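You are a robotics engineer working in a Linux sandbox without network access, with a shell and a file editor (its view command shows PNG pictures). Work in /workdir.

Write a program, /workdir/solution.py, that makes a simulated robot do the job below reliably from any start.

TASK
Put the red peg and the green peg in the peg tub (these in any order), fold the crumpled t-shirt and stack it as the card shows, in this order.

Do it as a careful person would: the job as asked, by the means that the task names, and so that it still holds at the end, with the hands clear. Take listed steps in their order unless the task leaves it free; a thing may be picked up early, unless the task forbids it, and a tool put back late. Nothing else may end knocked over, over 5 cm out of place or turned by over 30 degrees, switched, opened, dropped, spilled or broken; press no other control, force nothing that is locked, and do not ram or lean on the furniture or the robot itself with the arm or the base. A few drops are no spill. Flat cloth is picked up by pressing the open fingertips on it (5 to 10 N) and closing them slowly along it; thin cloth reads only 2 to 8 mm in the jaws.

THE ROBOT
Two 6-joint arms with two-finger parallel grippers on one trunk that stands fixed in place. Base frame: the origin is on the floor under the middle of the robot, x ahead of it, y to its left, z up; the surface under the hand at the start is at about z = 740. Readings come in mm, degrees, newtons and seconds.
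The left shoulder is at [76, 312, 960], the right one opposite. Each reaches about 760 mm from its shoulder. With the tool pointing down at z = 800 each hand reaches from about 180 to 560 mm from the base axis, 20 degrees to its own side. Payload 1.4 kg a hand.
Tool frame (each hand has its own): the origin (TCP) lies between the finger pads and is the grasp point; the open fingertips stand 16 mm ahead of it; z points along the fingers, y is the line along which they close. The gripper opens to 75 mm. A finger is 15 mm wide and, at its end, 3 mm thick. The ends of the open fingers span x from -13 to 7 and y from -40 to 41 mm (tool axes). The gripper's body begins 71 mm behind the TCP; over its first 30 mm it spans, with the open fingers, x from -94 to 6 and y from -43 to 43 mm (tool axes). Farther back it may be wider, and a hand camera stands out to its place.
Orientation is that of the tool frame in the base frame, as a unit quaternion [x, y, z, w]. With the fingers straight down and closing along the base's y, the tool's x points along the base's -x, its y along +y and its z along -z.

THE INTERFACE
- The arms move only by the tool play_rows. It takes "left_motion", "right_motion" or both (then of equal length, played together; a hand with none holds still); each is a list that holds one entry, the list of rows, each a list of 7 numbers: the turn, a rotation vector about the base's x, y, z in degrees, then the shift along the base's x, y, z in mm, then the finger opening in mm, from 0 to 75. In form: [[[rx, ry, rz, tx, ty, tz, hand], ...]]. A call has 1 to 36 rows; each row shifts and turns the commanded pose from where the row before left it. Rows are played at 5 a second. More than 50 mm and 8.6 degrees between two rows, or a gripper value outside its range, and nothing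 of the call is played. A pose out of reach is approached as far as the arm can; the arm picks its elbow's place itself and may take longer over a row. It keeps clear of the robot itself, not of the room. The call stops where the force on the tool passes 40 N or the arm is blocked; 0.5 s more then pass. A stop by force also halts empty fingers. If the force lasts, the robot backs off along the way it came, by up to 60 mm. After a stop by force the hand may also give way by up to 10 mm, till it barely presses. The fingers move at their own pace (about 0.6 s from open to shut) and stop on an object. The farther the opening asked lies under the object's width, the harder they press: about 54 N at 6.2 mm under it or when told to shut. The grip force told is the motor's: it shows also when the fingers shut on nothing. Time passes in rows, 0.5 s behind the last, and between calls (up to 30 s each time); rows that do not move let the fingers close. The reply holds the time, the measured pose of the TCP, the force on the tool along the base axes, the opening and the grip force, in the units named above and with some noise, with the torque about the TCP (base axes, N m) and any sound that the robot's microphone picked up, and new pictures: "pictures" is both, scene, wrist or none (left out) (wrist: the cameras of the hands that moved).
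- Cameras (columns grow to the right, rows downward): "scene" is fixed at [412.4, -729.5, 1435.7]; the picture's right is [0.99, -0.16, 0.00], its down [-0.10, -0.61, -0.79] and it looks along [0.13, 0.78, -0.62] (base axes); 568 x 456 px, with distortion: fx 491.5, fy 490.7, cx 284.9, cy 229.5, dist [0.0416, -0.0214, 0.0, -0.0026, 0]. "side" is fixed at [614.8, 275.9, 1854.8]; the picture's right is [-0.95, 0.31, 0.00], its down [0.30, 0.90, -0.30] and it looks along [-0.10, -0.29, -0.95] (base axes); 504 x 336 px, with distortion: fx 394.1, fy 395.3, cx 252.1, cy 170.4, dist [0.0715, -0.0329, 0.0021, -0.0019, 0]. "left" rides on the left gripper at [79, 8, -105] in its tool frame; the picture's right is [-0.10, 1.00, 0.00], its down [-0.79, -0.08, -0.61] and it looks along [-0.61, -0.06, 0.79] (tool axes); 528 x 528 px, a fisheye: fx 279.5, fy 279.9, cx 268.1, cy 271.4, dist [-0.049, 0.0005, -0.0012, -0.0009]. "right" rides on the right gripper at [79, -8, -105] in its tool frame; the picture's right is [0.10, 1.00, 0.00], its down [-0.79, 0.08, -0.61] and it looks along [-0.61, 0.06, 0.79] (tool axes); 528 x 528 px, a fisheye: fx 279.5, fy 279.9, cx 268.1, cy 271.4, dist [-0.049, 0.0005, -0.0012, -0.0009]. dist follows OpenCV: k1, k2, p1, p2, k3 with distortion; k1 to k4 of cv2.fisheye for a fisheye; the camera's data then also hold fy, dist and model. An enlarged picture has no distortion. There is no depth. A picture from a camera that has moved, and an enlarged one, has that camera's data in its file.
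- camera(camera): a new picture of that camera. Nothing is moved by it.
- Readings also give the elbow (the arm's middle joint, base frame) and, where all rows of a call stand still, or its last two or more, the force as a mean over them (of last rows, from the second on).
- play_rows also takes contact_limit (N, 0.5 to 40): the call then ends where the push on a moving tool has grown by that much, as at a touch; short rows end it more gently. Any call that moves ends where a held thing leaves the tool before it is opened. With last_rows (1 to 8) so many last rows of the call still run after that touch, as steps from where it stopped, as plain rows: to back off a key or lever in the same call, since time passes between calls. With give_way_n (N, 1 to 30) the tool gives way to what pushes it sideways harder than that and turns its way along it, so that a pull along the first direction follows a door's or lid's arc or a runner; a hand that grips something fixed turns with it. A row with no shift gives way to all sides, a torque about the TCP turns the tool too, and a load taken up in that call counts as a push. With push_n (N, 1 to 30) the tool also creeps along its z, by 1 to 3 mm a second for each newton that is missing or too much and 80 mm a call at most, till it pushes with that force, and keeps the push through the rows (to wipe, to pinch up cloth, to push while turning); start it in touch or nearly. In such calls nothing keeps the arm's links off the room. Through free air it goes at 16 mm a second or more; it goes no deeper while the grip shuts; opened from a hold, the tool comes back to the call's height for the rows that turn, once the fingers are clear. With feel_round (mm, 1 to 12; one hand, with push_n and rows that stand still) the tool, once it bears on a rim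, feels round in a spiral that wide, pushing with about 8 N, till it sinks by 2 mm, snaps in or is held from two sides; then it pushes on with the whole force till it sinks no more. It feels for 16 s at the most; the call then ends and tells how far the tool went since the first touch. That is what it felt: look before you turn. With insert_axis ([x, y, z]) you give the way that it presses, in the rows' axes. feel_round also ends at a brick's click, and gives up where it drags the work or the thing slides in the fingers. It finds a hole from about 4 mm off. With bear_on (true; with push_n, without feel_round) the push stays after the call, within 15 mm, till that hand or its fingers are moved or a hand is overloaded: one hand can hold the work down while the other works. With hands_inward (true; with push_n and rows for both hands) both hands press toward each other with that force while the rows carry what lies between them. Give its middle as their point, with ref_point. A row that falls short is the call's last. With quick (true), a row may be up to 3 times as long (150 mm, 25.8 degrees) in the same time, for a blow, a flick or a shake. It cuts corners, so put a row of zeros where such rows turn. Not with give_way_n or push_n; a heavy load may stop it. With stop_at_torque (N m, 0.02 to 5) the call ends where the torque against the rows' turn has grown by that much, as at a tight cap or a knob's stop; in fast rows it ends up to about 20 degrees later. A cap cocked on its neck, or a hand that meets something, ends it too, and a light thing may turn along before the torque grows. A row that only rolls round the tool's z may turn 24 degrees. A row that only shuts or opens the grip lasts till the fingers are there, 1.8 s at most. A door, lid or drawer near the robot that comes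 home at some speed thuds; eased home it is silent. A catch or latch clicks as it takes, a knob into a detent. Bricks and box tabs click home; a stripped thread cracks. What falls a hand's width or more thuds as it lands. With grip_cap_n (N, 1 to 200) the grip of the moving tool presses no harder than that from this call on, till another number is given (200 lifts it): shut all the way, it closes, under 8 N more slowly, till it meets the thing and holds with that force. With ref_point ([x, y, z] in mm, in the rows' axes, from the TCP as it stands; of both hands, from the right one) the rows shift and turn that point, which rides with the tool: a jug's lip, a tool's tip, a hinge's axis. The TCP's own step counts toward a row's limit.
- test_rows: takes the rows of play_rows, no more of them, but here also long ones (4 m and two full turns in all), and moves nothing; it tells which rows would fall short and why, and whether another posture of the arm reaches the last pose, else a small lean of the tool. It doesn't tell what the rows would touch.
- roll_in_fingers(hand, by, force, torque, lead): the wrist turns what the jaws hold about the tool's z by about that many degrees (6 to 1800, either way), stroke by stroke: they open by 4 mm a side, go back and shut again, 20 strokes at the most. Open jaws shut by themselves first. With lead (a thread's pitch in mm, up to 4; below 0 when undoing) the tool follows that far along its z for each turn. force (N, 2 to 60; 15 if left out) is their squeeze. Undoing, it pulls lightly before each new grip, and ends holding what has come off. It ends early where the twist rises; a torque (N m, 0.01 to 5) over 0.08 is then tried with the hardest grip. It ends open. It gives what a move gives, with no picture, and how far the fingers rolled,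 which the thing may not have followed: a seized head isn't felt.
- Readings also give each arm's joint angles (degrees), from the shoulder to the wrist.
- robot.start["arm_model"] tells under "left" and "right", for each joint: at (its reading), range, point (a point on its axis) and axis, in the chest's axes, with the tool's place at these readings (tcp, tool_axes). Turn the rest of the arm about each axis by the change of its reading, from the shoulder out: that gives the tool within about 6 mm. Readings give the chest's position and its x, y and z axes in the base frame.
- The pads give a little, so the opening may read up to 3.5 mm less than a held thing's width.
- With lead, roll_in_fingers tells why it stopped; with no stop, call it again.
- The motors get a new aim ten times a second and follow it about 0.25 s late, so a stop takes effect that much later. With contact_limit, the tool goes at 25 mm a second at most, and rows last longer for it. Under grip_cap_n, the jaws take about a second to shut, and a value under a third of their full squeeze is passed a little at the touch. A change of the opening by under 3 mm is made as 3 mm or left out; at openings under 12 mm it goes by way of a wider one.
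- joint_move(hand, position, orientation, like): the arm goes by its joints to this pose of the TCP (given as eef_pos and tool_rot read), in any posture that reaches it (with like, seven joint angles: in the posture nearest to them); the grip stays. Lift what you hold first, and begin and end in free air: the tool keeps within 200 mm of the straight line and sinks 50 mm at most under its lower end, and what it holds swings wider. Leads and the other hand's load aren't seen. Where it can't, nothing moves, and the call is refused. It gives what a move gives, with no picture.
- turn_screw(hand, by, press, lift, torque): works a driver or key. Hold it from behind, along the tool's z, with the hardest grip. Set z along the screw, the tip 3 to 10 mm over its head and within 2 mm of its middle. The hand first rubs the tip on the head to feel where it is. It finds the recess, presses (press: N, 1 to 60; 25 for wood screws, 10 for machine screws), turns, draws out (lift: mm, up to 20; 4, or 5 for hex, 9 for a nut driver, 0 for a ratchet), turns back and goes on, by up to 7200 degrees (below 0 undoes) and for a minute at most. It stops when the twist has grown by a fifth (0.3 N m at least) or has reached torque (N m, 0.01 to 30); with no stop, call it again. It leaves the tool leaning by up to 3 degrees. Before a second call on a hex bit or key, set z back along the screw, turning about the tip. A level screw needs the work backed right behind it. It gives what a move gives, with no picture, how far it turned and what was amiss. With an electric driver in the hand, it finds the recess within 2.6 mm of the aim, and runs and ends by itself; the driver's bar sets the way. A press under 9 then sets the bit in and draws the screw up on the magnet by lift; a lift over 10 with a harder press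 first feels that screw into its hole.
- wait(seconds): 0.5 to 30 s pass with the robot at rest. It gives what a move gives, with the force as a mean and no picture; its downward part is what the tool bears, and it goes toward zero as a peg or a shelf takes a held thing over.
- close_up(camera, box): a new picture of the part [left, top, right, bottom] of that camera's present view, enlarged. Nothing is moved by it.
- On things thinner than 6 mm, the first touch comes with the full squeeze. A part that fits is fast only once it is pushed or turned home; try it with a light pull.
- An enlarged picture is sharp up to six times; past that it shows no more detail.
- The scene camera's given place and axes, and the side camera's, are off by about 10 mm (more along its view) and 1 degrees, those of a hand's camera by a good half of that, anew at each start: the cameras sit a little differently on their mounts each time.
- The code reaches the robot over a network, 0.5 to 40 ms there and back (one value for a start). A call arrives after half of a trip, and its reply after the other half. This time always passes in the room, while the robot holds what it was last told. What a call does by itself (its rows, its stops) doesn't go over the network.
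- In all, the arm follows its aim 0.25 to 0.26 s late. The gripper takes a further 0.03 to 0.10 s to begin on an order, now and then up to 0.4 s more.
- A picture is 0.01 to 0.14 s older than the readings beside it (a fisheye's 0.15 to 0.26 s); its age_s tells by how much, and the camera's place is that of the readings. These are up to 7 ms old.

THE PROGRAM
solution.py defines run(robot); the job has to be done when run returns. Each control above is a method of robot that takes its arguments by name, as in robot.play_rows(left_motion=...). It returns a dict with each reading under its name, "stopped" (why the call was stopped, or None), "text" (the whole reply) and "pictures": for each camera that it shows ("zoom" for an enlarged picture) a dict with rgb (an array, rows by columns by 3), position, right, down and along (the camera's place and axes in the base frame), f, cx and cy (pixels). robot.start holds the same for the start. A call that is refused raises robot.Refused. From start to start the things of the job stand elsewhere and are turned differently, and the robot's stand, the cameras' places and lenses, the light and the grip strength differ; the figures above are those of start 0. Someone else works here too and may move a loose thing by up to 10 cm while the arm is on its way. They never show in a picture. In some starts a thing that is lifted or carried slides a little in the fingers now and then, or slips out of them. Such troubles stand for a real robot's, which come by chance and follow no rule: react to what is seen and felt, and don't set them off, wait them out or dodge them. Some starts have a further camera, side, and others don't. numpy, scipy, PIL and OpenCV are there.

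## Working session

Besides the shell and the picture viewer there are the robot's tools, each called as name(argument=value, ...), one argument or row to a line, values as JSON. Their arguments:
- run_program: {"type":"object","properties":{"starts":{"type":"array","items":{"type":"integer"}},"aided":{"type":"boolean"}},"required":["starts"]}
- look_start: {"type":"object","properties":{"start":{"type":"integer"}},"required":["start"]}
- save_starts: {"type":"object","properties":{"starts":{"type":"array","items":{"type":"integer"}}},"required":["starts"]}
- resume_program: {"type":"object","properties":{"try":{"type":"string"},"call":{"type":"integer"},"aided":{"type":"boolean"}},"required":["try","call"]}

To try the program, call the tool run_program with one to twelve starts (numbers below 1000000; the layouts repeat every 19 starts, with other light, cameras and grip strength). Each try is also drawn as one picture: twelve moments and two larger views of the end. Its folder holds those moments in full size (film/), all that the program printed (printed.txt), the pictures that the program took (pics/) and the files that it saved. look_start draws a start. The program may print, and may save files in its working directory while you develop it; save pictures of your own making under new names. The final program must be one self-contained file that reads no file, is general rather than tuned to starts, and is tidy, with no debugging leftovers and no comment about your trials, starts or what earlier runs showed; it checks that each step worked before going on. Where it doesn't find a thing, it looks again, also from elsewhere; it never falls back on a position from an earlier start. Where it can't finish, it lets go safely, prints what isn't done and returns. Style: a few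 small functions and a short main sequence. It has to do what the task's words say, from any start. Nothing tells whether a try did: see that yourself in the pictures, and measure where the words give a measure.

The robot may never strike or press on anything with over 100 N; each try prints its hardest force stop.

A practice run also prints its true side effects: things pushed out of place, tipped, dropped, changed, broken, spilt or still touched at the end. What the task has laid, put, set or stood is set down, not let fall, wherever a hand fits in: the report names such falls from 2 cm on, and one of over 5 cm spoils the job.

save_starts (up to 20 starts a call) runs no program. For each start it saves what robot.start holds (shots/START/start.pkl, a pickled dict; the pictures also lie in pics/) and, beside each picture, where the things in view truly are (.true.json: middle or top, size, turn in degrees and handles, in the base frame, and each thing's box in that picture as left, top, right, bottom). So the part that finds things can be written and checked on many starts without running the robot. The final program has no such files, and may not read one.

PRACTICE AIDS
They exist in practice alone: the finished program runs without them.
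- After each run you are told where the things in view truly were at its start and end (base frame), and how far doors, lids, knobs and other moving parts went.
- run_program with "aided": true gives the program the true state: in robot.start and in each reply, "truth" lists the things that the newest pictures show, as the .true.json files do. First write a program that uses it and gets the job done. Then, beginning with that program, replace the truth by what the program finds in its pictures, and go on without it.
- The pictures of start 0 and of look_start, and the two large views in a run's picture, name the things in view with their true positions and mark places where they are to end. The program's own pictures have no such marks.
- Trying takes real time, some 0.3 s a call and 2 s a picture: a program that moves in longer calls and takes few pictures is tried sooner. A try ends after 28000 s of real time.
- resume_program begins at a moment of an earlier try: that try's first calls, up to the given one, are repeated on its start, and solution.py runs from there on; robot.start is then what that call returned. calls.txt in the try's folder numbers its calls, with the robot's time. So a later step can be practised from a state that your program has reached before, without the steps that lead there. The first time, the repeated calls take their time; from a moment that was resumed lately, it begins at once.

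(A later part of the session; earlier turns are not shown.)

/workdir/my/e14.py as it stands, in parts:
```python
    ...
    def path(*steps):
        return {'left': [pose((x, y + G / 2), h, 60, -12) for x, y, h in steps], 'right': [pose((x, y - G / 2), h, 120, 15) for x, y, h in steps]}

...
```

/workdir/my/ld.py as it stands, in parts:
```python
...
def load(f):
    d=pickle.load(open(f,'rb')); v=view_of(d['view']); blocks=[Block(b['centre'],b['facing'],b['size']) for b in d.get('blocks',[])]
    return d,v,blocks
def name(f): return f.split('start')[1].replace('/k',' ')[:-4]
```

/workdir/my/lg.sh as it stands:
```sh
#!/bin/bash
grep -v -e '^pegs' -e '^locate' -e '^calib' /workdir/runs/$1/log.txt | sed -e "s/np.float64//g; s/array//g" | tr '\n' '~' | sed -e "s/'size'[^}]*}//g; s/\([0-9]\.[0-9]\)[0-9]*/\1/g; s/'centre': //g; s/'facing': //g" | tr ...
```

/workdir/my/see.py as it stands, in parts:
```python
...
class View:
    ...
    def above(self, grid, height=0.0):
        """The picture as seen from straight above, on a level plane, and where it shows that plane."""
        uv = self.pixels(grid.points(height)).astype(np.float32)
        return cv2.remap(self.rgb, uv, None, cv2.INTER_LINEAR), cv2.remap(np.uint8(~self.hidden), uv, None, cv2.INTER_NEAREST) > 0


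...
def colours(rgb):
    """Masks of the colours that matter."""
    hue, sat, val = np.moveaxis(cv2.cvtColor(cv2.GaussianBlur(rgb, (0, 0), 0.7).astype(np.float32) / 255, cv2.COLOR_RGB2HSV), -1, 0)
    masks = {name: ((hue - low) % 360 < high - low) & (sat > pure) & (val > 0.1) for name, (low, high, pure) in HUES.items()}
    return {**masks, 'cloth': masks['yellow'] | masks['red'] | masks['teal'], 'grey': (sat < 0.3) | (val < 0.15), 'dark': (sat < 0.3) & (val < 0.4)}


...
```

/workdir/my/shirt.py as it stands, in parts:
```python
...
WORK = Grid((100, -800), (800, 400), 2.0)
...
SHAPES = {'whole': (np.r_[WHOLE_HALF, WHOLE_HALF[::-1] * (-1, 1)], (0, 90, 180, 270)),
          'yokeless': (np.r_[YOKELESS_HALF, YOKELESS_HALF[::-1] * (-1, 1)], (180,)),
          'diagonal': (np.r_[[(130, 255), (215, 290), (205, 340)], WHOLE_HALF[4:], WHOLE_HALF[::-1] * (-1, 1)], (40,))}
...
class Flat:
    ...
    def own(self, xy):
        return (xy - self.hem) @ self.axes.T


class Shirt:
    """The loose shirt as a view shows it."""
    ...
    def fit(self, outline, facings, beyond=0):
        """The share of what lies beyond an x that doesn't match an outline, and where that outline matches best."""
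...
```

```bash
cd /workdir; for s in 0 3 8 12; do echo == $s; grep -h "^fit\|^can [^e]\|^held\|^near\|^strip\|stopped" runs/031_start$s/log.txt | cut -c1-170; done; cat my/show.py
```

```text
== 0
fit diagonal 26 2.338 down [384.  30.] [ 442. -196.] 0.373 0.377
fit whole 40 1.000 down [324. -88.] [ 290. -436.] 0.357 0.299
fit diagonal 68 1.003 down [ 342. -106.] [ 380. -586.] 0.274 0.272
fit diagonal -2 1.195 down [ 336. -106.] [ 422. -598.] 0.238 0.221
fit yokeless 179 0.233 up [ 250. -150.] [ 232. -672.] 0.267 0.253
fit diagonal 34 0.928 down [ 324. -100.] [ 258. -620.] 0.335 0.232
fit diagonal 40 0.078 down [ 234. -154.] [ 254. -674.] 0.356 0.251
fit yokeless 179 0.116 down [ 246. -156.] [ 266. -648.] 0.302 0.267
fit whole 98 0.147 up [486. -70.] [ 344. -532.] 0.360 0.255
fit diagonal 5 0.671 down [ 354. -102.] [ 412. -576.] 0.309 0.314
== 3
fit diagonal 36 2.281 down [442. -94.] [ 428. -334.] 0.379 0.377
fit diagonal 42 1.166 down [318. -96.] [ 282. -450.] 0.387 0.245
fit diagonal 15 1.011 down [338. -96.] [ 290. -554.] 0.345 0.262
fit diagonal 39 0.069 down [ 242. -140.] [ 256. -656.] 0.287 0.255
fit yokeless 179 0.068 down [ 246. -140.] [ 250. -646.] 0.276 0.253
fit whole 102 0.072 up [ 424. -124.] [ 324. -586.] 0.364 0.251
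fit diagonal 14 0.874 down [348. -94.] [ 360. -588.] 0.263 0.318
fit diagonal 59 0.925 down [ 350. -102.] [ 316. -570.] 0.338 0.305
fit diagonal 51 0.502 down [ 246. -146.] [ 262. -644.] 0.358 0.331
fit diagonal 45 0.258 down [ 236. -144.] [ 244. -652.] 0.264 0.218
== 8
fit whole 91 1.000 down [386. -18.] [ 380. -262.] 0.355 0.382
fit diagonal 60 0.760 down [362. -88.] [ 400. -462.] 0.384 0.324
fit diagonal 69 1.232 up [ 350. -100.] [ 390. -606.] 0.298 0.323
fit diagonal 8 0.880 down [ 352. -100.] [ 422. -554.] 0.311 0.306
fit diagonal 14 0.653 up [ 354. -102.] [ 366. -580.] 0.333 0.275
fit diagonal 32 0.187 down [ 250. -132.] [ 278. -644.] 0.221 0.218
fit yokeless 180 0.096 down [ 244. -150.] [ 256. -648.] 0.266 0.240
fit whole 94 0.160 up [ 482. -102.] [ 330. -538.] 0.375 0.286
fit diagonal 10 0.854 down [ 352. -102.] [ 380. -596.] 0.277 0.405
fit diagonal 59 0.991 down [ 352. -118.] [ 334. -604.] 0.337 0.291
== 12
fit diagonal 45 2.211 down [ 536. -106.] [ 480. -340.] 0.385 0.388
fit diagonal 66 1.180 down [ 334. -106.] [ 314. -500.] 0.368 0.298
fit diagonal 18 0.703 down [ 332. -102.] [ 276. -570.] 0.345 0.259
fit diagonal 40 0.083 down [ 242. -148.] [ 260. -676.] 0.336 0.245
fit yokeless 179 0.062 down [ 234. -148.] [ 252. -644.] 0.280 0.215
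fit yokeless -176 0.253 up [ 580. -130.] [ 336. -486.] 0.343 0.263
fit diagonal 27 1.345 down [346. -90.] [ 330. -532.] 0.299 0.332
fit diagonal 76 0.860 down [324. -90.] [ 360. -568.] 0.309 0.301
fit diagonal 95 1.033 down [334. -96.] [ 350. -574.] 0.307 0.335
fit diagonal 28 0.861 down [346. -94.] [ 256. -596.] 0.302 0.268
import sys,glob,pickle
exec(''.join(open(f'/workdir/my/{n}.py').read() for n in ('kin','see')))
sys.path.insert(0,'/workdir/my'); import cam
def view_of(d):
    v=View.__new__(View); vars(v).update(d); return v
def draw(f,G,key='view',mask=True):
    d=pickle.load(open(f,'rb')); v=view_of(d[key]); im=v.above(G,float(__import__('os').environ.get('H',3)))[0]
    im=np.ascontiguousarray(im[::-1,::-1]); px=lambda q:tuple(np.int32(np.array(G.shape)-1-G.cells(q))[::-1].tolist())
    if d.get('truth'):
        t=d['truth']
        for n,q in zip(('H1','H2','S1','S2','N'),t['own_corners']+[t['neck']]):
            cv2.circle(im,px(q),2,(255,0,255),-1); cv2.putText(im,n,px(q),0,.4,(0,0,255),1)
    for line in d.get('lines',[]):
        cv2.polylines(im,[np.array([px(q) for q in line])],False,(0,255,255),1)
    for q in d.get('marks',[]): cv2.drawMarker(im,px(q),(255,255,255),0,8)
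    return im
if __name__=='__main__':
    cell=float(sys.argv[1]); cols=int(sys.argv[2]); import os; G=Grid(*eval(os.environ.get("G","(140,-700),(700,160)")),cell)
    fs=[f for p in sys.argv[3:] for f in sorted(glob.glob(p))]
    fs=[f for f in fs if 'view' in pickle.load(open(f,'rb'))]
    cam.sheet([draw(f,G) for f in fs],cols,'/workdir/my/a.png',[f.split('start')[1].split('/')[0]+' '+f.split('/')[-1][1:-4] for f in fs])
```

```bash
cd /workdir && H=3 G="(150,-720),(680,60)" python3 my/show.py 4.2 10 'runs/031_start0/k*look*' 'runs/031_start3/k*look*' 'runs/031_start8/k*look*' 'runs/031_start12/k*look*' 'runs/031_start1/k*look*' 'runs/031_start4/k*look*' 'runs/031_start5/k*look*' 'runs/031_start7/k*look*'; python3 -c "
from PIL import Image; print(Image.open('my/a.png').size)"
```

```text
(1860, 1016)
```

View /workdir/my/a.png

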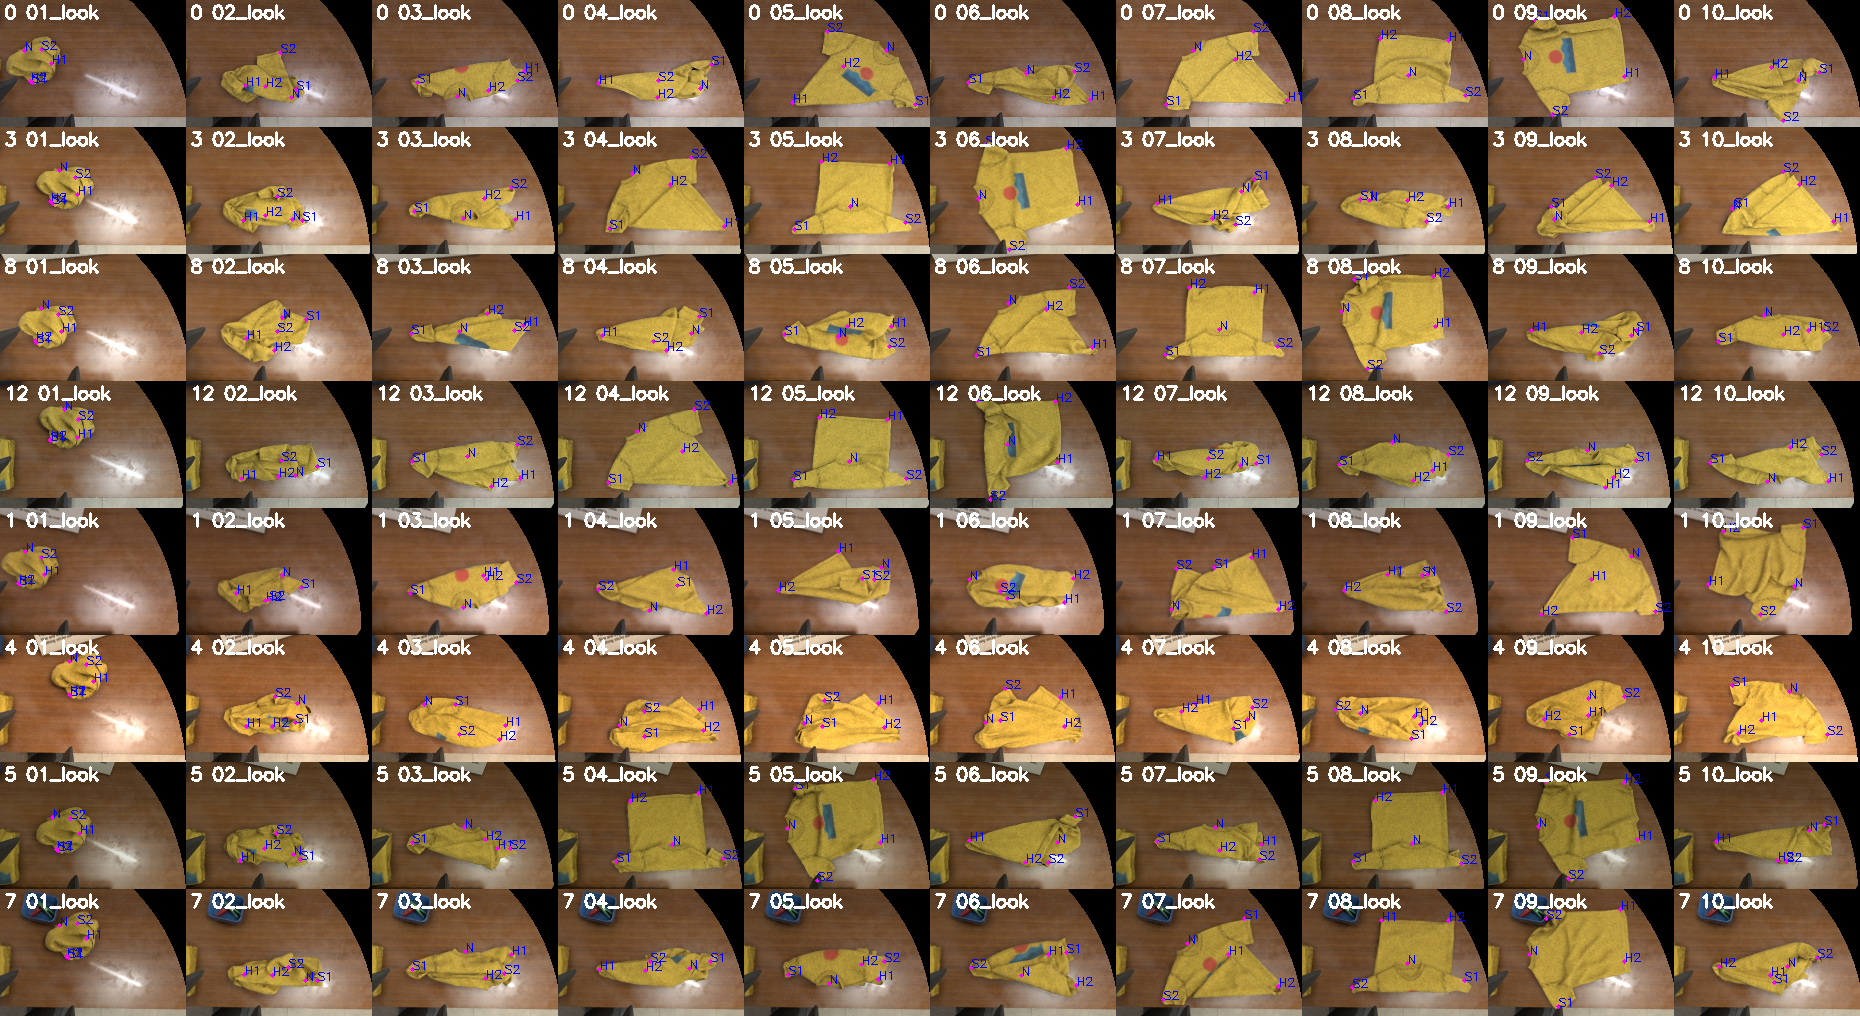

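```bash
cd /workdir && for s in 2 6; do echo == $s; grep -h "^fit\|^can [^e]\|^held\|^near\|^strip\|^far\|stopped\|reach " runs/031_start$s/log.txt | cut -c1-200; done;  H=3 G="(150,-720),(680,60)" python3 my/show.py 3.2 7 'runs/031_start2/k*' 'runs/031_start6/k*' 'runs/031_start16/k*look*'; python3 -c "
from PIL import Image; print(Image.open('my/a.png').size)"
```

```text
== 2
fit diagonal 73 2.617 down [450. -36.] [ 414. -272.] 0.369 0.384
fit whole -47 1.000 down [346. -90.] [ 370. -416.] 0.370 0.307
fit diagonal 33 0.713 down [338. -96.] [ 294. -574.] 0.311 0.314
fit diagonal 30 0.699 down [ 338. -106.] [ 338. -594.] 0.313 0.258
fit diagonal 39 0.055 up [ 244. -152.] [ 250. -660.] 0.313 0.265
fit yokeless 178 0.069 down [ 246. -152.] [ 254. -630.] 0.249 0.274
fit whole 96 0.171 down [380. -92.] [ 328. -512.] 0.367 0.285
held [ 297.6 -512.6] 78.49532897278516 0.364 (np.float64(0.10804746898965951), np.float64(50.16975269894368)) [ 45.9 345.2]
fit diagonal 39 0.320 down [308. -94.] [ 438. -536.] 0.338 0.325
fit diagonal 4 1.063 down [ 340. -100.] [ 384. -526.] 0.283 0.319
fit yokeless 160 1.070 down [ 338. -100.] [ 340. -514.] 0.259 0.340
fit yokeless -142 1.048 down [ 334. -122.] [ 338. -568.] 0.224 0.261
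fit diagonal 66 0.937 down [368. -92.] [ 344. -532.] 0.335 0.275
fit diagonal 42 0.266 down [ 226. -154.] [ 246. -620.] 0.314 0.252
fit diagonal 43 0.190 down [ 252. -146.] [ 246. -608.] 0.353 0.247
can left hand would fall short: row 3, 4, 5, 6 (row 3: the arm would meet the other arm; short by 17.0 mm and 2.0 degrees; another posture of the arm reaches the last pose)
fit diagonal 21 1.021 up [ 330. -108.] [ 340. -538.] 0.224 0.363
fit diagonal 44 0.954 down [ 326. -108.] [ 300. -500.] 0.379 0.314
fit diagonal 31 0.794 down [ 320. -102.] [ 260. -500.] 0.317 0.294
== 6
fit whole 98 1.000 down [ 324. -152.] [ 380. -384.] 0.370 0.357
fit diagonal 28 0.987 down [ 332. -110.] [ 316. -486.] 0.374 0.248
fit diagonal 22 0.994 down [ 326. -100.] [ 264. -548.] 0.257 0.267
fit diagonal 58 0.883 down [ 342. -100.] [ 290. -582.] 0.287 0.255
fit diagonal 39 0.327 down [ 238. -158.] [ 226. -646.] 0.267 0.279
fit diagonal 25 0.807 down [ 334. -108.] [ 354. -552.] 0.302 0.383
fit diagonal 9 0.769 down [360. -96.] [ 410. -528.] 0.373 0.325
fit yokeless 177 0.178 up [ 266. -142.] [ 252. -616.] 0.298 0.290
fit yokeless 177 0.192 up [ 260. -136.] [ 256. -610.] 0.306 0.294
held [ 514.1 -283.9] -162.69354507911845 0.327 (np.float64(-0.36598014693960657), np.float64(219.83252460072927)) [-169.9  150.6]
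near [ 429.7 -488.9] 118.23694335510481 0.286 (np.float64(-0.4381578025426188), np.float64(150.02734584303886))
far [-217.7  261. ] [  9.7 283.7] 0.1
strip (np.float64(-0.46169756946231766), np.float64(157.0881141300232)) (np.float64(0.2668170400715453), np.float64(-196.06082271286868))
(1708, 1162)
```

View /workdir/my/a.png

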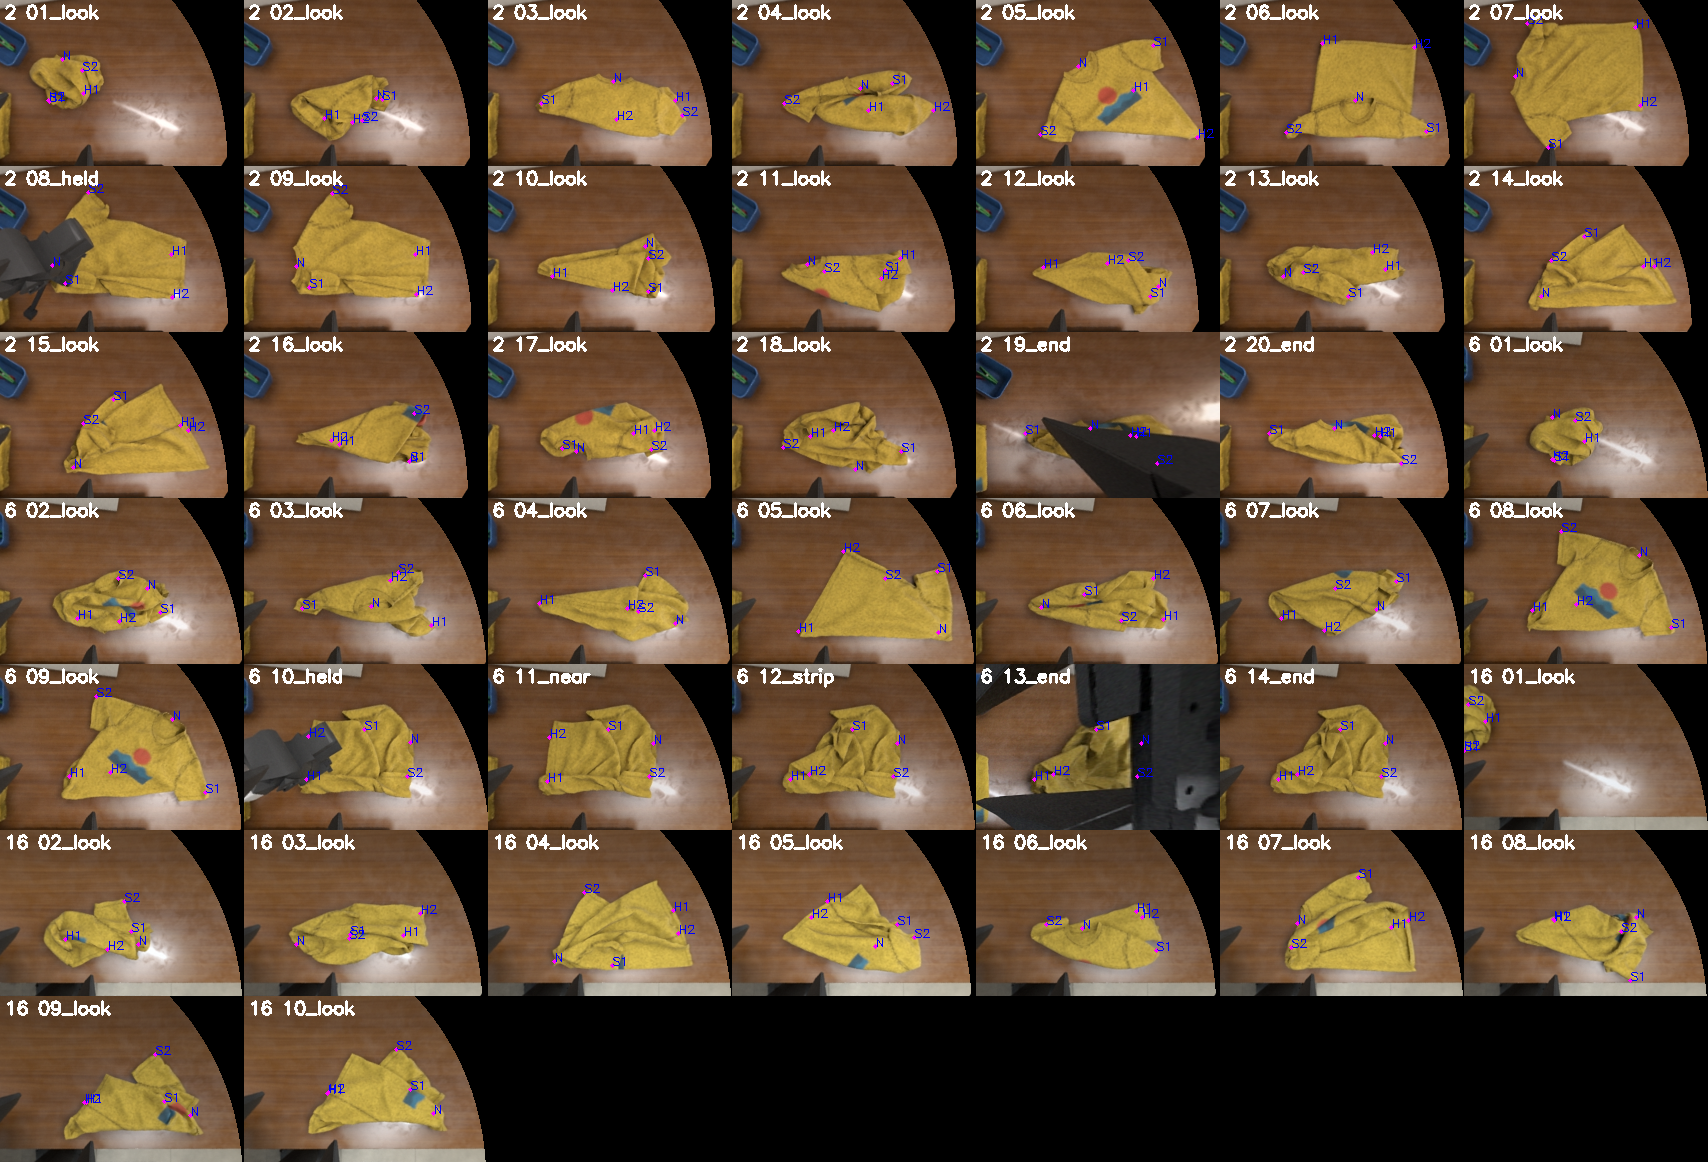

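```bash
cd /workdir && H=3 G="(130,-640),(660,-40)" python3 my/show.py 1.0 3 'runs/031_start2/k0[79]*'  'runs/031_start2/k08*'; my/lg.sh 031_start2 190 | sed -n '/## 7 /,/## 9 /p'
```

```text
## 7 look t=216.5 open 0.8 top 781.0 [[589, -492, 742], [339, -508, 742], [205, -214, 753], [602, -147, 746], [432, -106, 742]]
fit whole 96 0.1 down [380. -92.] [ 328. -512.] 0.3 0.2
can every row is in reach
pinch {'left': ([ 218.6, -202.2,  740. ,   37.5,  -15. ,    0. ,   30. ]), 'right': ([ 332.6, -506.7,  740. ,  -37.2,    0. ,    0. ,   30. ])}
  [219.0|1316] l [ 221 -200  870] e[2 2 0 0 0 0] F[-6 10 -2] w30.4 f0 r [ 333 -508  871] e[-1  0  1  0  0  0] F[-6  4 -2] w29.7 f0
  [220.7|1322] l [ 221 -206  751] e[ 2 -3  9 -1  0  0] F[-2  2  2] w30.4 f0 r [ 334 -508  744] e[ 1 -1  2  0  0  0] F[ 2 -2  2] w29.7 f0
  [222.4|1340] l [ 221 -209  751] e[ 2 -6 10 -2  0  0] F[-2  5  3] w3.1 f52 r [ 336 -507  744] e[ 2  1 10  0  0  0] F[0 0 5] w0.0 f48
  [224.1|1356] r [ 334 -505  841] e[ 1  2 -4  0  0  0] F[ 0  1 -2] w39.9 f0
pinch {'right': ([ 337.2, -501.5,  740. ,  -36. ,    0. ,    0. ,   44. ])}
  [224.8|1362] r [ 337 -503  867] e[-1 -1 -3  0  0  0] F[ 0  0 -3] w44.1 f0
  [226.6|1384] r [ 339 -503  745] e[ 1 -1  3  0  0  0] F[-2  0  3] w44.1 f0
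  [228.3|1408] r [ 341 -501  745] e[ 3  1 10  0 -1  0] F[0 0 6] w2.1 f52
  [229.2|1420] l [ 220 -203  807] e[ 1 -1 -4  0  0  0] F[1 0 0] w3.1 f52 r [ 340 -498  804] e[ 2  3 -2  1  0  0] F[ 0 -1 -2] w2.1 f51
  [233.6|1473] l [ 419 -162 1199] e[ -1  -2 -11   1   2   0] F[ 5 -5  5] w3.1 f52 r [ 420 -456 1138] e[-1 -3 -3  0  1  0] F[ 6 -3  6] w2.1 f53
stretch 294 0 [ 5. -5.  5.] [ 6. -3.  6.]
  [234.3|1479] l [ 419 -162 1199] e[ -1  -2 -11   1   2   0] F[ 1 -1 -1] w3.1 f52 r [ 420 -477 1141] e[-1  2  0  0  0  0] F[ 6 -1  6] w2.1 f52
stretch 319 4 [ 1. -1. -1.] [ 6. -1.  6.]
  [235.1|1486] l [ 419 -162 1199] e[ -1  -2 -11   1   2   0] F[ 1 -2  0] w3.1 f52 r [ 419 -499 1140] e[-2  5  0  1  1  1] F[ 6 -2  6] w2.1 f52
stretch 344 7 [ 1. -2.  0.] [ 6. -2.  6.]
  [235.8|1492] l [ 418 -162 1199] e[ -2  -2 -11   1   2   0] F[ 1 -2  0] w3.1 f52 r [ 421 -516 1140] e[ 0 13  0  2  0  2] F[3 1 4] w2.1 f52
stretch 369 16 [ 1. -2. -0.] [3. 1. 4.]
  [242.3|1562] l [ 321 -165  769] e[-1 -5  5 -1  0  0] F[-6  8  0] w3.1 f52 r [ 305 -501  757] e[-2  3  1  1  0  0] F[-1  0  1] w2.1 f52
  [244.1|1578] r [ 306 -504  862] e[-1  1 -4  1  0  0] F[-1  0 -3] w30.1 f0
  [246.4|1598] r [ 303 -213 1088] e[ 2  1 -3  0  0  0] F[ 1  0 -2] w74.9 f0
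## 8 held t=247.4 open 0.6 top 781.0 [[395, -491, 742], [257, -495, 746], [302, -152, 760], [592, -226, 751], [360, -110, 742]]
held [ 297.6 -512.6] 78.4 0.3 ((0.1), (50.1)) [ 45.9 345.2]
  [249.7|1634] r [ 279 -451  961] e[-2  0  1  0  0  0] F[1 0 0] w74.9 f0
  [250.6|1645] l [ 309 -160  761] e[ 4 -3  2 -1  0  0] F[-5  8  1] w3.1 f52
  [252.3|1667] l [ 306 -155  862] e[ 2  2 -6  0  0  0] F[-1  2 -3] w30.1 f0
  [254.2|1670] l [237 296 959] e[ 2  1 -1  1  0  0] F[4 0 1] w74.9 f0 r [ 303 -214 1088] e[ 2  1 -2  0  0  0] F[ 2 -1  1] w74.9 f0
## 9 look t=255.2 open 0.6 top 770.0 [[395, -491, 742], [267, -495, 752], [289, -151, 761], [591, -224, 751], [357, -109, 743]]
```

View /workdir/my/a.png

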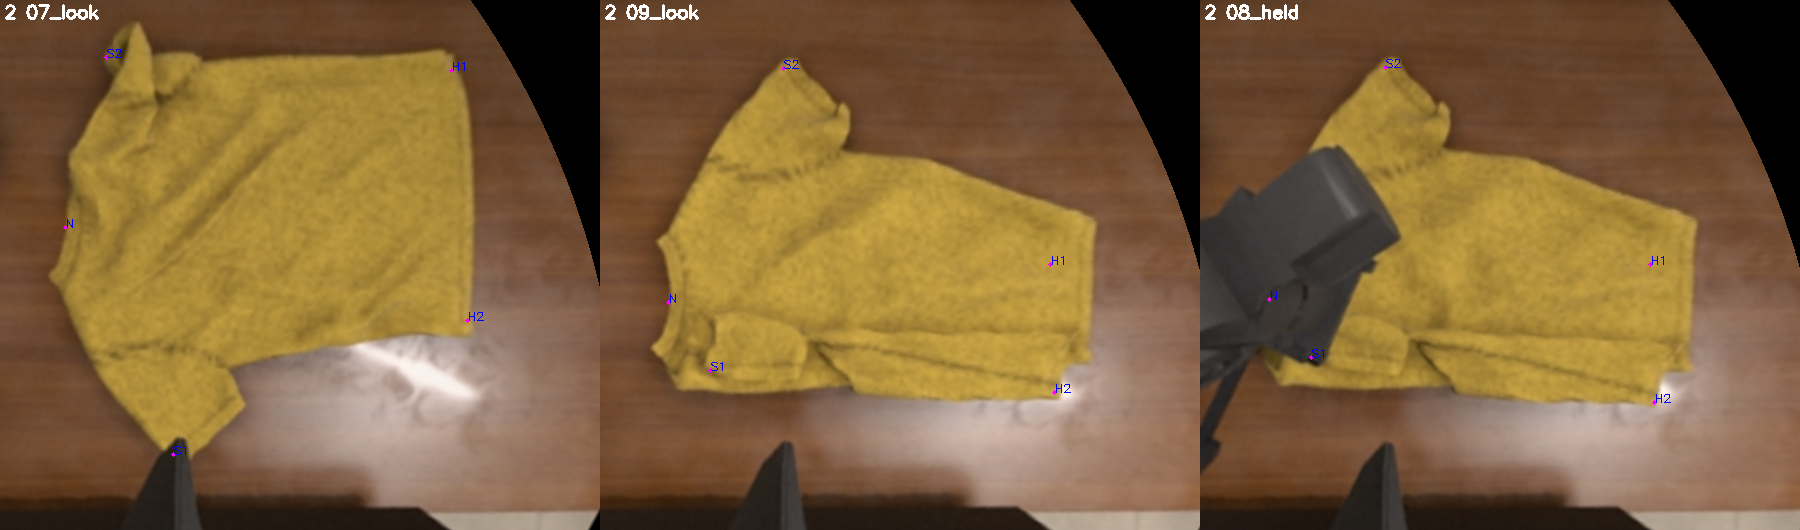

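```bash
cd /workdir && for s in 8 12 10; do echo == $s; my/lg.sh 031_start$s 150 | sed -n '/^stow/,/## 1 /p' | grep -v "^  \[[^]]*\] . .* [lr] \[" ; done
```

```text
== 8
stow ['red', 'green'] {([658.2, 137.9]), (80.4),  [('red', {([519.9, 352.9]), (97.3), ), ('green', {([536.8, 133.4]), (83.6), )]
move red left {'left': ((4.5), [(-83.4), 0, 0]), 'right': (inf, None)}
  [35.5|83] l [521 352 743] e[ 1 -1  5  0 -1  0] F[ 0 -1  1] w50.0 f0
  [36.6|84] l [521 352 744] e[ 2 -1  6  0  0  0] F[-2 -1  1] w16.4 f57
  [37.9|86] l [517 353 843] e[-2  0 -5  0  1  0] F[ 0  0 -2] w16.4 f57
  [40.1|90] l [659 141 850] e[1 3 1 0 0 0] F[-12   2  -1] w16.4 f57
tub {([658.2, 137.9]), (80.4),  {([667. , 132.4]), (78.7), 
  [43.5|96] l [666 147 776] e[ 5 -3 20  0 -2  0] F[-6  0  4] w16.4 f57
  [44.4|98] l [678 145 777] e[16 -6 40 -2 -5  0] F[-3  0  7] w16.4 f57
  [46.3|100] l [659 151 842] e[-1  1 -4  0  0  0] F[-12   0  -1] w30.4 f0
stow ['green'] {([668.2, 133.6]), (78.4),  [('green', {([536.5, 132.8]), (84.1), )]
move green left {'left': ((4.2), [(-89.3), 0, 0]), 'right': ((29.0), [(62.2), 40, 0])}
  [60.8|117] l [538 132 745] e[ 1  0  7  0 -1  0] F[ 2 -1  3] w49.7 f0
  [61.9|119] l [534 133 744] e[-2  0  6  0  0  0] F[-3  2  2] w0.0 f43
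  [63.2|120] l [535 132 844] e[-1 -1 -4  0  0  0] F[ 9 -4  1] w0.0 f43
stow ['green'] {([667.1, 134.2]), (78.5),  [('green', {([466.2, 147.2]), (92.0), )]
move green left {'left': ((3.6), [(-90.6), 0, 0]), 'right': ((19.8), [(87.7), 35, 0])}
  [77.3|138] l [467 147 744] e[1 0 6 0 0 0] F[ 0 -2  2] w50.0 f0
  [78.2|140] l [467 147 744] e[1 0 6 0 0 0] F[ 1 -1  3] w15.7 f57
  [79.5|141] l [466 148 842] e[ 0  1 -6  0  0  0] F[-1  0 -2] w15.7 f57
  [82.5|146] l [666 133 856] e[-2 -1  6  0  0  0] F[1 0 1] w15.7 f57
tub {([667.1, 134.2]), (78.5),  {([681.8, 134.5]), (74.8), 
  [85.8|153] l [671 122 774] e[ 6  0 17  0 -2  0] F[-3  2  3] w15.7 f57
  [86.8|155] l [682 119 774] e[16 -2 35 -1 -4  0] F[-15   2   6] w15.7 f57
  [88.5|158] l [666 123 849] e[1 1 1 0 0 0] F[ 5 -1 -2] w29.7 f0
## 1 look t=98.6 open 0.1 top 821.0 [[352, -201, 741], [315, -92, 742], [309, -97, 742], [424, -187, 741], [449, -118, 745]]
== 12
stow ['red', 'green'] {([691.9,  37.1]), (102.8),  [('red', {([580.7,  61.9]), (90.0), ), ('green', {([409.6, -85.7]), (74.6), )]
move red left {'left': ((13.8), [(85.4), 0, -8]), 'right': ((30.9), [(84.8), 40, -8])}
  [36.5|90] l [583  62 746] e[ 1  0  8  0 -1  0] F[ 8 -3  0] w49.5 f0
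  [37.5|92] l [584  61 746] e[ 2 -1  8  0 -1  0] F[1 0 2] w15.8 f57
  [38.8|94] l [580  61 844] e[ 0 -1 -4  0  0  0] F[ 1  0 -1] w15.8 f57
  [42.6|99] l [691  36 852] e[-1 -2  2  0  0  0] F[-12   4  -1] w15.7 f58
tub {([691.9,  37.1]), (102.8),  {([699.4,  33.6]), (103.1), 
  [45.9|106] l [692  48 774] e[ 3 -2 13  0 -1  0] F[-3  1  3] w15.7 f57
  [46.9|108] l [700  45 775] e[10 -5 26 -1 -3  0] F[-4  2  3] w15.7 f56
  [48.6|110] l [690  48 861] e[ 1 -2  3  0  0  0] F[-1  0 -1] w29.7 f0
stow ['green'] {([700.9,  34.6]), (100.3),  [('green', {([409.7, -86.1]), (76.3), )]
move green left {'left': ((8.0), [(-97.8), 10, 0]), 'right': ((2.3), [(71.4), 0, 0])}
  [63.1|131] l [410 -86 745] e[0 0 7 0 0 0] F[ 2 -1  3] w49.0 f0
  [64.2|133] l [404 -84 745] e[-5  2  7  0  1  0] F[ 1 -2  4] w14.6 f57
  [65.6|134] l [409 -86 846] e[-1  0 -2  0  0  0] F[-3  3 -1] w14.6 f57
  [68.0|137] l [702  35 849] e[ 1  0 -1  0  0  0] F[-13   4   0] w14.6 f57
tub {([700.9,  34.6]), (100.3),  {([709.3,  23.2]), (102.0), 
  [71.1|144] l [711  22 785] e[ 8  0 21 -1 -2  0] F[0 0 3] w14.6 f57
  [72.1|146] l [723  18 784] e[19 -4 40 -2 -5  0] F[-8  2  6] w14.6 f57
  [73.8|148] l [706  25 853] e[2 3 1 0 0 0] F[ 8 -2 -3] w28.6 f0
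## 1 look t=84.0 open 0.1 top 821.0 [[442, -269, 741], [435, -154, 742], [428, -157, 742], [516, -274, 741], [558, -213, 745]]
== 10
stow ['red', 'green'] {([608. , -25.1]), (88.4),  [('red', {([522. , 253.4]), (139.7), ), ('green', {([509.5,  17.1]), (78.5), )]
move red left {'left': ((1.8), [(-35.7), 0, 0]), 'right': (inf, None)}
  [34.4|78] l [523 256 743] e[ 1  3  5  0 -1  0] F[-7  2  2] w50.3 f0
  [35.3|79] l [521 253 743] e[-1  0  5  0  0  0] F[-2  0  2] w14.0 f55
  [36.6|82] l [523 253 843] e[ 1  0 -5  0  0  0] F[11 -2  0] w14.0 f54
  [38.7|85] l [611 -23 854] e[3 2 4 0 0 0] F[ 8 -5  1] w14.0 f55
tub {([608. , -25.1]), (88.4),  {([613.4, -25.6]), (90.8), 
  [42.1|92] l [612 -15 769] e[ 3 -2 12 -1 -1  0] F[-10   6   3] w14.0 f55
  [43.0|94] l [618 -18 769] e[ 9 -6 25 -1 -2  0] F[-2  0  4] w14.0 f55
  [44.7|96] l [610 -12 853] e[ 1  0 -1  0  0  0] F[-6  4  0] w28.1 f0
stow ['green'] {([615. , -29.5]), (88.5),  [('green', {([509.3,  16.2]), (77.3), )]
move green left {'left': ((5.5), [(77.7), 0, 0]), 'right': ((12.0), [(75.1), 20, 0])}
  [59.4|113] l [511  16 743] e[ 1  1  5  0 -1  0] F[-10   6   3] w49.1 f0
  [60.4|115] l [511  16 744] e[1 0 6 0 0 0] F[-3  1  3] w15.2 f54
  [61.8|117] l [509  18 845] e[ 0  2 -3  0  0  0] F[ 8 -5  0] w15.2 f55
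  [66.5|123] l [615 -30 854] e[ 0 -1  3  0  0  0] F[ 1 -1  2] w15.2 f55
tub {([615. , -29.5]), (88.5),  {([621.9, -26.1]), (89.7), 
  [69.9|129] l [628 -48 782] e[12 -5 25 -2 -3  0] F[-7  4  6] w15.2 f54
  [71.0|131] l [641 -57 782] e[ 24 -14  51  -4  -6   0] F[-2  2  7] w15.2 f54
  [72.8|133] l [616 -43 838] e[ 1  0 -2  0  0  0] F[-8  5 -1] w29.2 f0
## 1 look t=82.7 open 0.1 top 821.0 [[475, -301, 741], [420, -199, 742], [415, -206, 742], [544, -275, 741], [556, -202, 745]]
```

```bash
cd /workdir && cat my/ld.py my/d8.py; cat > /tmp/a.py <<'E'
import sys,glob; sys.path.insert(0,'/workdir/my')
from ld import *
SH=dict(SHAPES); SH['mirrored']=(SHAPES['diagonal'][0]*(-1,1),(-40,))
for f in sorted(glob.glob('runs/031_*/k*look*')+glob.glob('runs/028_*/k*look*')):
    d,view,blocks=load(f)
    sh=Shirt(view,blocks)
    if len(sh.places)*4<60000: continue
    fits=sorted(((*sh.fit(*SH[s]),s) for s in SH),key=lambda t:t[0])
    if fits[0][0]>0.27: continue
    m=colours(view.above(WORK,3)[0]); flat=fits[0][1]
    c=np.array(d['truth']['own_corners'])[:,:2]; uv=flat.own(c)
    inner=ndimage.binary_erosion(sh.mask,iterations=0+1)
    print(f[5:8],name(f),fits[0][2],'%.2f'%fits[0][0],int(flat.facing),'|',fits[1][2][:4],'%.2f'%fits[1][0],'red',(m['red']&sh.mask).sum()*4,'teal',(m['teal']&sh.mask).sum()*4,'S1',uv[2].astype(int),'S2',uv[3].astype(int))
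E
python3 /tmp/a.py
```

```text
import sys,glob,pickle,re
log=lambda *a:None
exec(''.join(open(f'/workdir/my/{n}.py').read() for n in ('kin','see','things','shirt')))
sys.path.insert(0,'/workdir/my'); import cam
np.set_printoptions(suppress=True,linewidth=200,precision=2)
def view_of(d):
    v=View.__new__(View); vars(v).update(d); return v
def load(f):
    d=pickle.load(open(f,'rb')); v=view_of(d['view']); blocks=[Block(b['centre'],b['facing'],b['size']) for b in d.get('blocks',[])]
    return d,v,blocks
def name(f): return f.split('start')[1].replace('/k',' ')[:-4]
exec(open('/workdir/my/ld.py').read())
ims=[];L=[]
for f in [f for p in sys.argv[1:] for f in sorted(glob.glob(p))]:
    d,v,b=load(f); s=Shirt(v,b)
    if len(s.places)*4<80000: continue
    fits={n:s.fit(*SHAPES[n]) for n in SHAPES}; n=min(fits,key=lambda n:fits[n][0]); flat=fits[n][1]
    G=Grid((150,-720),(680,0),3.0)
    im=np.ascontiguousarray(v.above(G,3)[0][::-1,::-1]); px=lambda q:np.int32(np.array(G.shape)-1-G.cells(q))[...,::-1]
    cv2.polylines(im,[px(flat.place(SHAPES[n][0]))],True,(0,255,255),1)
    for p in CORNERS:
        for side in (1,-1): cv2.circle(im,tuple(px(s.corner(flat,p,side)).tolist()),3,(255,0,255),-1)
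    cv2.putText(im,' '.join('%s%.2f'%(k[0],fits[k][0]) for k in fits)+' %d'%flat.facing+' up'*int(s.face_up),(2,im.shape[0]-4),0,.42,(255,255,255),1)
    ims.append(im); L.append(name(f))
cam.sheet(ims,6,'/workdir/my/a.png',L)
028 10 04_look mirrored 0.06 -37 | yoke 0.24 red 716 teal 0 S1 [-230  325] S2 [212 307]
028 10 06_look diagonal 0.07 39 | yoke 0.23 red 0 teal 0 S1 [230 336] S2 [-229  339]
028 10 07_look whole 0.16 163 | yoke 0.24 red 1708 teal 4412 S1 [-150  313] S2 [216 291]
028 12 04_look mirrored 0.05 -37 | yoke 0.22 red 420 teal 0 S1 [-239  332] S2 [224 320]
028 12 06_look diagonal 0.11 39 | mirr 0.27 red 0 teal 0 S1 [239 335] S2 [-217  322]
028 12 08_look mirrored 0.11 -38 | diag 0.25 red 0 teal 0 S1 [-240  340] S2 [228 331]
028 3 04_look mirrored 0.17 -35 | diag 0.26 red 0 teal 0 S1 [-217  361] S2 [237 318]
028 3 06_look diagonal 0.12 40 | mirr 0.28 red 0 teal 0 S1 [209 333] S2 [-224  328]
028 4 04_look mirrored 0.08 -36 | yoke 0.25 red 0 teal 0 S1 [228 337] S2 [-235  328]
028 4 06_look yokeless 0.12 -179 | whol 0.27 red 0 teal 0 S1 [234 283] S2 [-233  276]
028 4 08_look diagonal 0.08 42 | yoke 0.22 red 0 teal 0 S1 [243 331] S2 [-247  339]
028 4 09_look whole 0.18 -157 | yoke 0.26 red 1612 teal 2076 S1 [-217  324] S2 [129 305]
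028 7 04_look yokeless 0.06 -179 | mirr 0.20 red 0 teal 0 S1 [-222  280] S2 [232 250]
028 7 06_look diagonal 0.12 43 | mirr 0.27 red 1700 teal 4228 S1 [-196  320] S2 [210 326]
028 8 07_look whole 0.19 -162 | yoke 0.29 red 1832 teal 4656 S1 [-227  329] S2 [141 303]
028 8 09_look diagonal 0.06 43 | yoke 0.24 red 1948 teal 4752 S1 [-235  361] S2 [177 314]
031 0 05_look mirrored 0.07 -39 | yoke 0.23 red 1628 teal 4904 S1 [-245  332] S2 [236 331]
031 0 07_look diagonal 0.08 40 | yoke 0.24 red 0 teal 0 S1 [236 326] S2 [-239  325]
031 0 08_look yokeless 0.12 179 | mirr 0.18 red 0 teal 0 S1 [-243  282] S2 [224 259]
031 0 09_look whole 0.15 98 | mirr 0.30 red 1932 teal 4772 S1 [-175  351] S2 [230 334]
031 1 09_look mirrored 0.06 -39 | yoke 0.19 red 0 teal 0 S1 [245 338] S2 [-221  316]
031 10 05_look mirrored 0.16 -38 | diag 0.24 red 0 teal 0 S1 [223 321] S2 [-218  344]
031 12 04_look diagonal 0.08 40 | yoke 0.21 red 0 teal 0 S1 [234 342] S2 [-238  341]
031 12 05_look yokeless 0.06 179 | mirr 0.22 red 0 teal 0 S1 [-240  270] S2 [236 260]
031 12 06_look yokeless 0.25 -175 | mirr 0.28 red 0 teal 2376 S1 [-174  -16] S2 [-150  402]
031 16 04_look diagonal 0.21 40 | mirr 0.22 red 0 teal 128 S1 [ 71 214] S2 [-13 449]
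031 16 07_look mirrored 0.17 -40 | diag 0.21 red 132 teal 864 S1 [116 422] S2 [135 110]
031 2 05_look diagonal 0.05 39 | yoke 0.23 red 1836 teal 4084 S1 [-220  322] S2 [240 329]
031 2 06_look yokeless 0.07 178 | mirr 0.22 red 0 teal 0 S1 [205 280] S2 [-244  297]
031 2 07_look whole 0.17 96 | yoke 0.28 red 0 teal 0 S1 [222 331] S2 [-179  355]
031 2 09_look mirrored 0.22 -40 | diag 0.32 red 0 teal 0 S1 [77 99] S2 [217 377]
031 2 14_look mirrored 0.26 -38 | diag 0.27 red 0 teal 0 S1 [128 325] S2 [162 200]
031 2 15_look diagonal 0.19 42 | mirr 0.22 red 0 teal 0 S1 [-54 409] S2 [ 67 418]
031 3 04_look diagonal 0.07 38 | yoke 0.21 red 0 teal 0 S1 [217 315] S2 [-238  329]
031 3 05_look yokeless 0.07 178 | mirr 0.20 red 0 teal 0 S1 [-251  290] S2 [216 251]
031 3 06_look whole 0.07 101 | yoke 0.31 red 1672 teal 3980 S1 [-224  346] S2 [229 337]
031 3 10_look diagonal 0.26 44 | mirr 0.30 red 0 teal 584 S1 [ 97 401] S2 [-153  361]
031 4 10_look mirrored 0.25 -29 | diag 0.34 red 0 teal 0 S1 [230 315] S2 [-217  331]
031 5 04_look yokeless 0.07 -176 | diag 0.22 red 0 teal 0 S1 [-215  263] S2 [232 275]
031 5 05_look whole 0.17 100 | yoke 0.27 red 1228 teal 3460 S1 [-164  349] S2 [230 329]
031 5 08_look yokeless 0.09 -178 | mirr 0.24 red 0 teal 0 S1 [-237  272] S2 [213 290]
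031 5 09_look whole 0.11 102 | yoke 0.29 red 1332 teal 2596 S1 [-193  349] S2 [227 343]
031 6 05_look mirrored 0.25 -42 | diag 0.33 red 0 teal 0 S1 [-46 462] S2 [ 60 331]
031 6 08_look mirrored 0.08 -40 | yoke 0.18 red 1552 teal 4512 S1 [-219  327] S2 [246 336]
031 6 09_look mirrored 0.09 -38 | yoke 0.19 red 1520 teal 4456 S1 [-221  321] S2 [243 347]
031 7 07_look diagonal 0.10 42 | yoke 0.20 red 1744 teal 0 S1 [-245  348] S2 [237 329]
031 7 08_look yokeless 0.07 178 | mirr 0.19 red 0 teal 0 S1 [213 249] S2 [-255  294]
031 7 09_look whole 0.16 97 | yoke 0.31 red 0 teal 0 S1 [225 328] S2 [-146  332]
031 8 06_look diagonal 0.19 32 | mirr 0.28 red 0 teal 0 S1 [252 315] S2 [-230  350]
031 8 07_look yokeless 0.10 179 | mirr 0.21 red 0 teal 0 S1 [-245  291] S2 [226 258]
031 8 08_look whole 0.16 94 | mirr 0.26 red 1564 teal 2664 S1 [-153  364] S2 [223 340]
```

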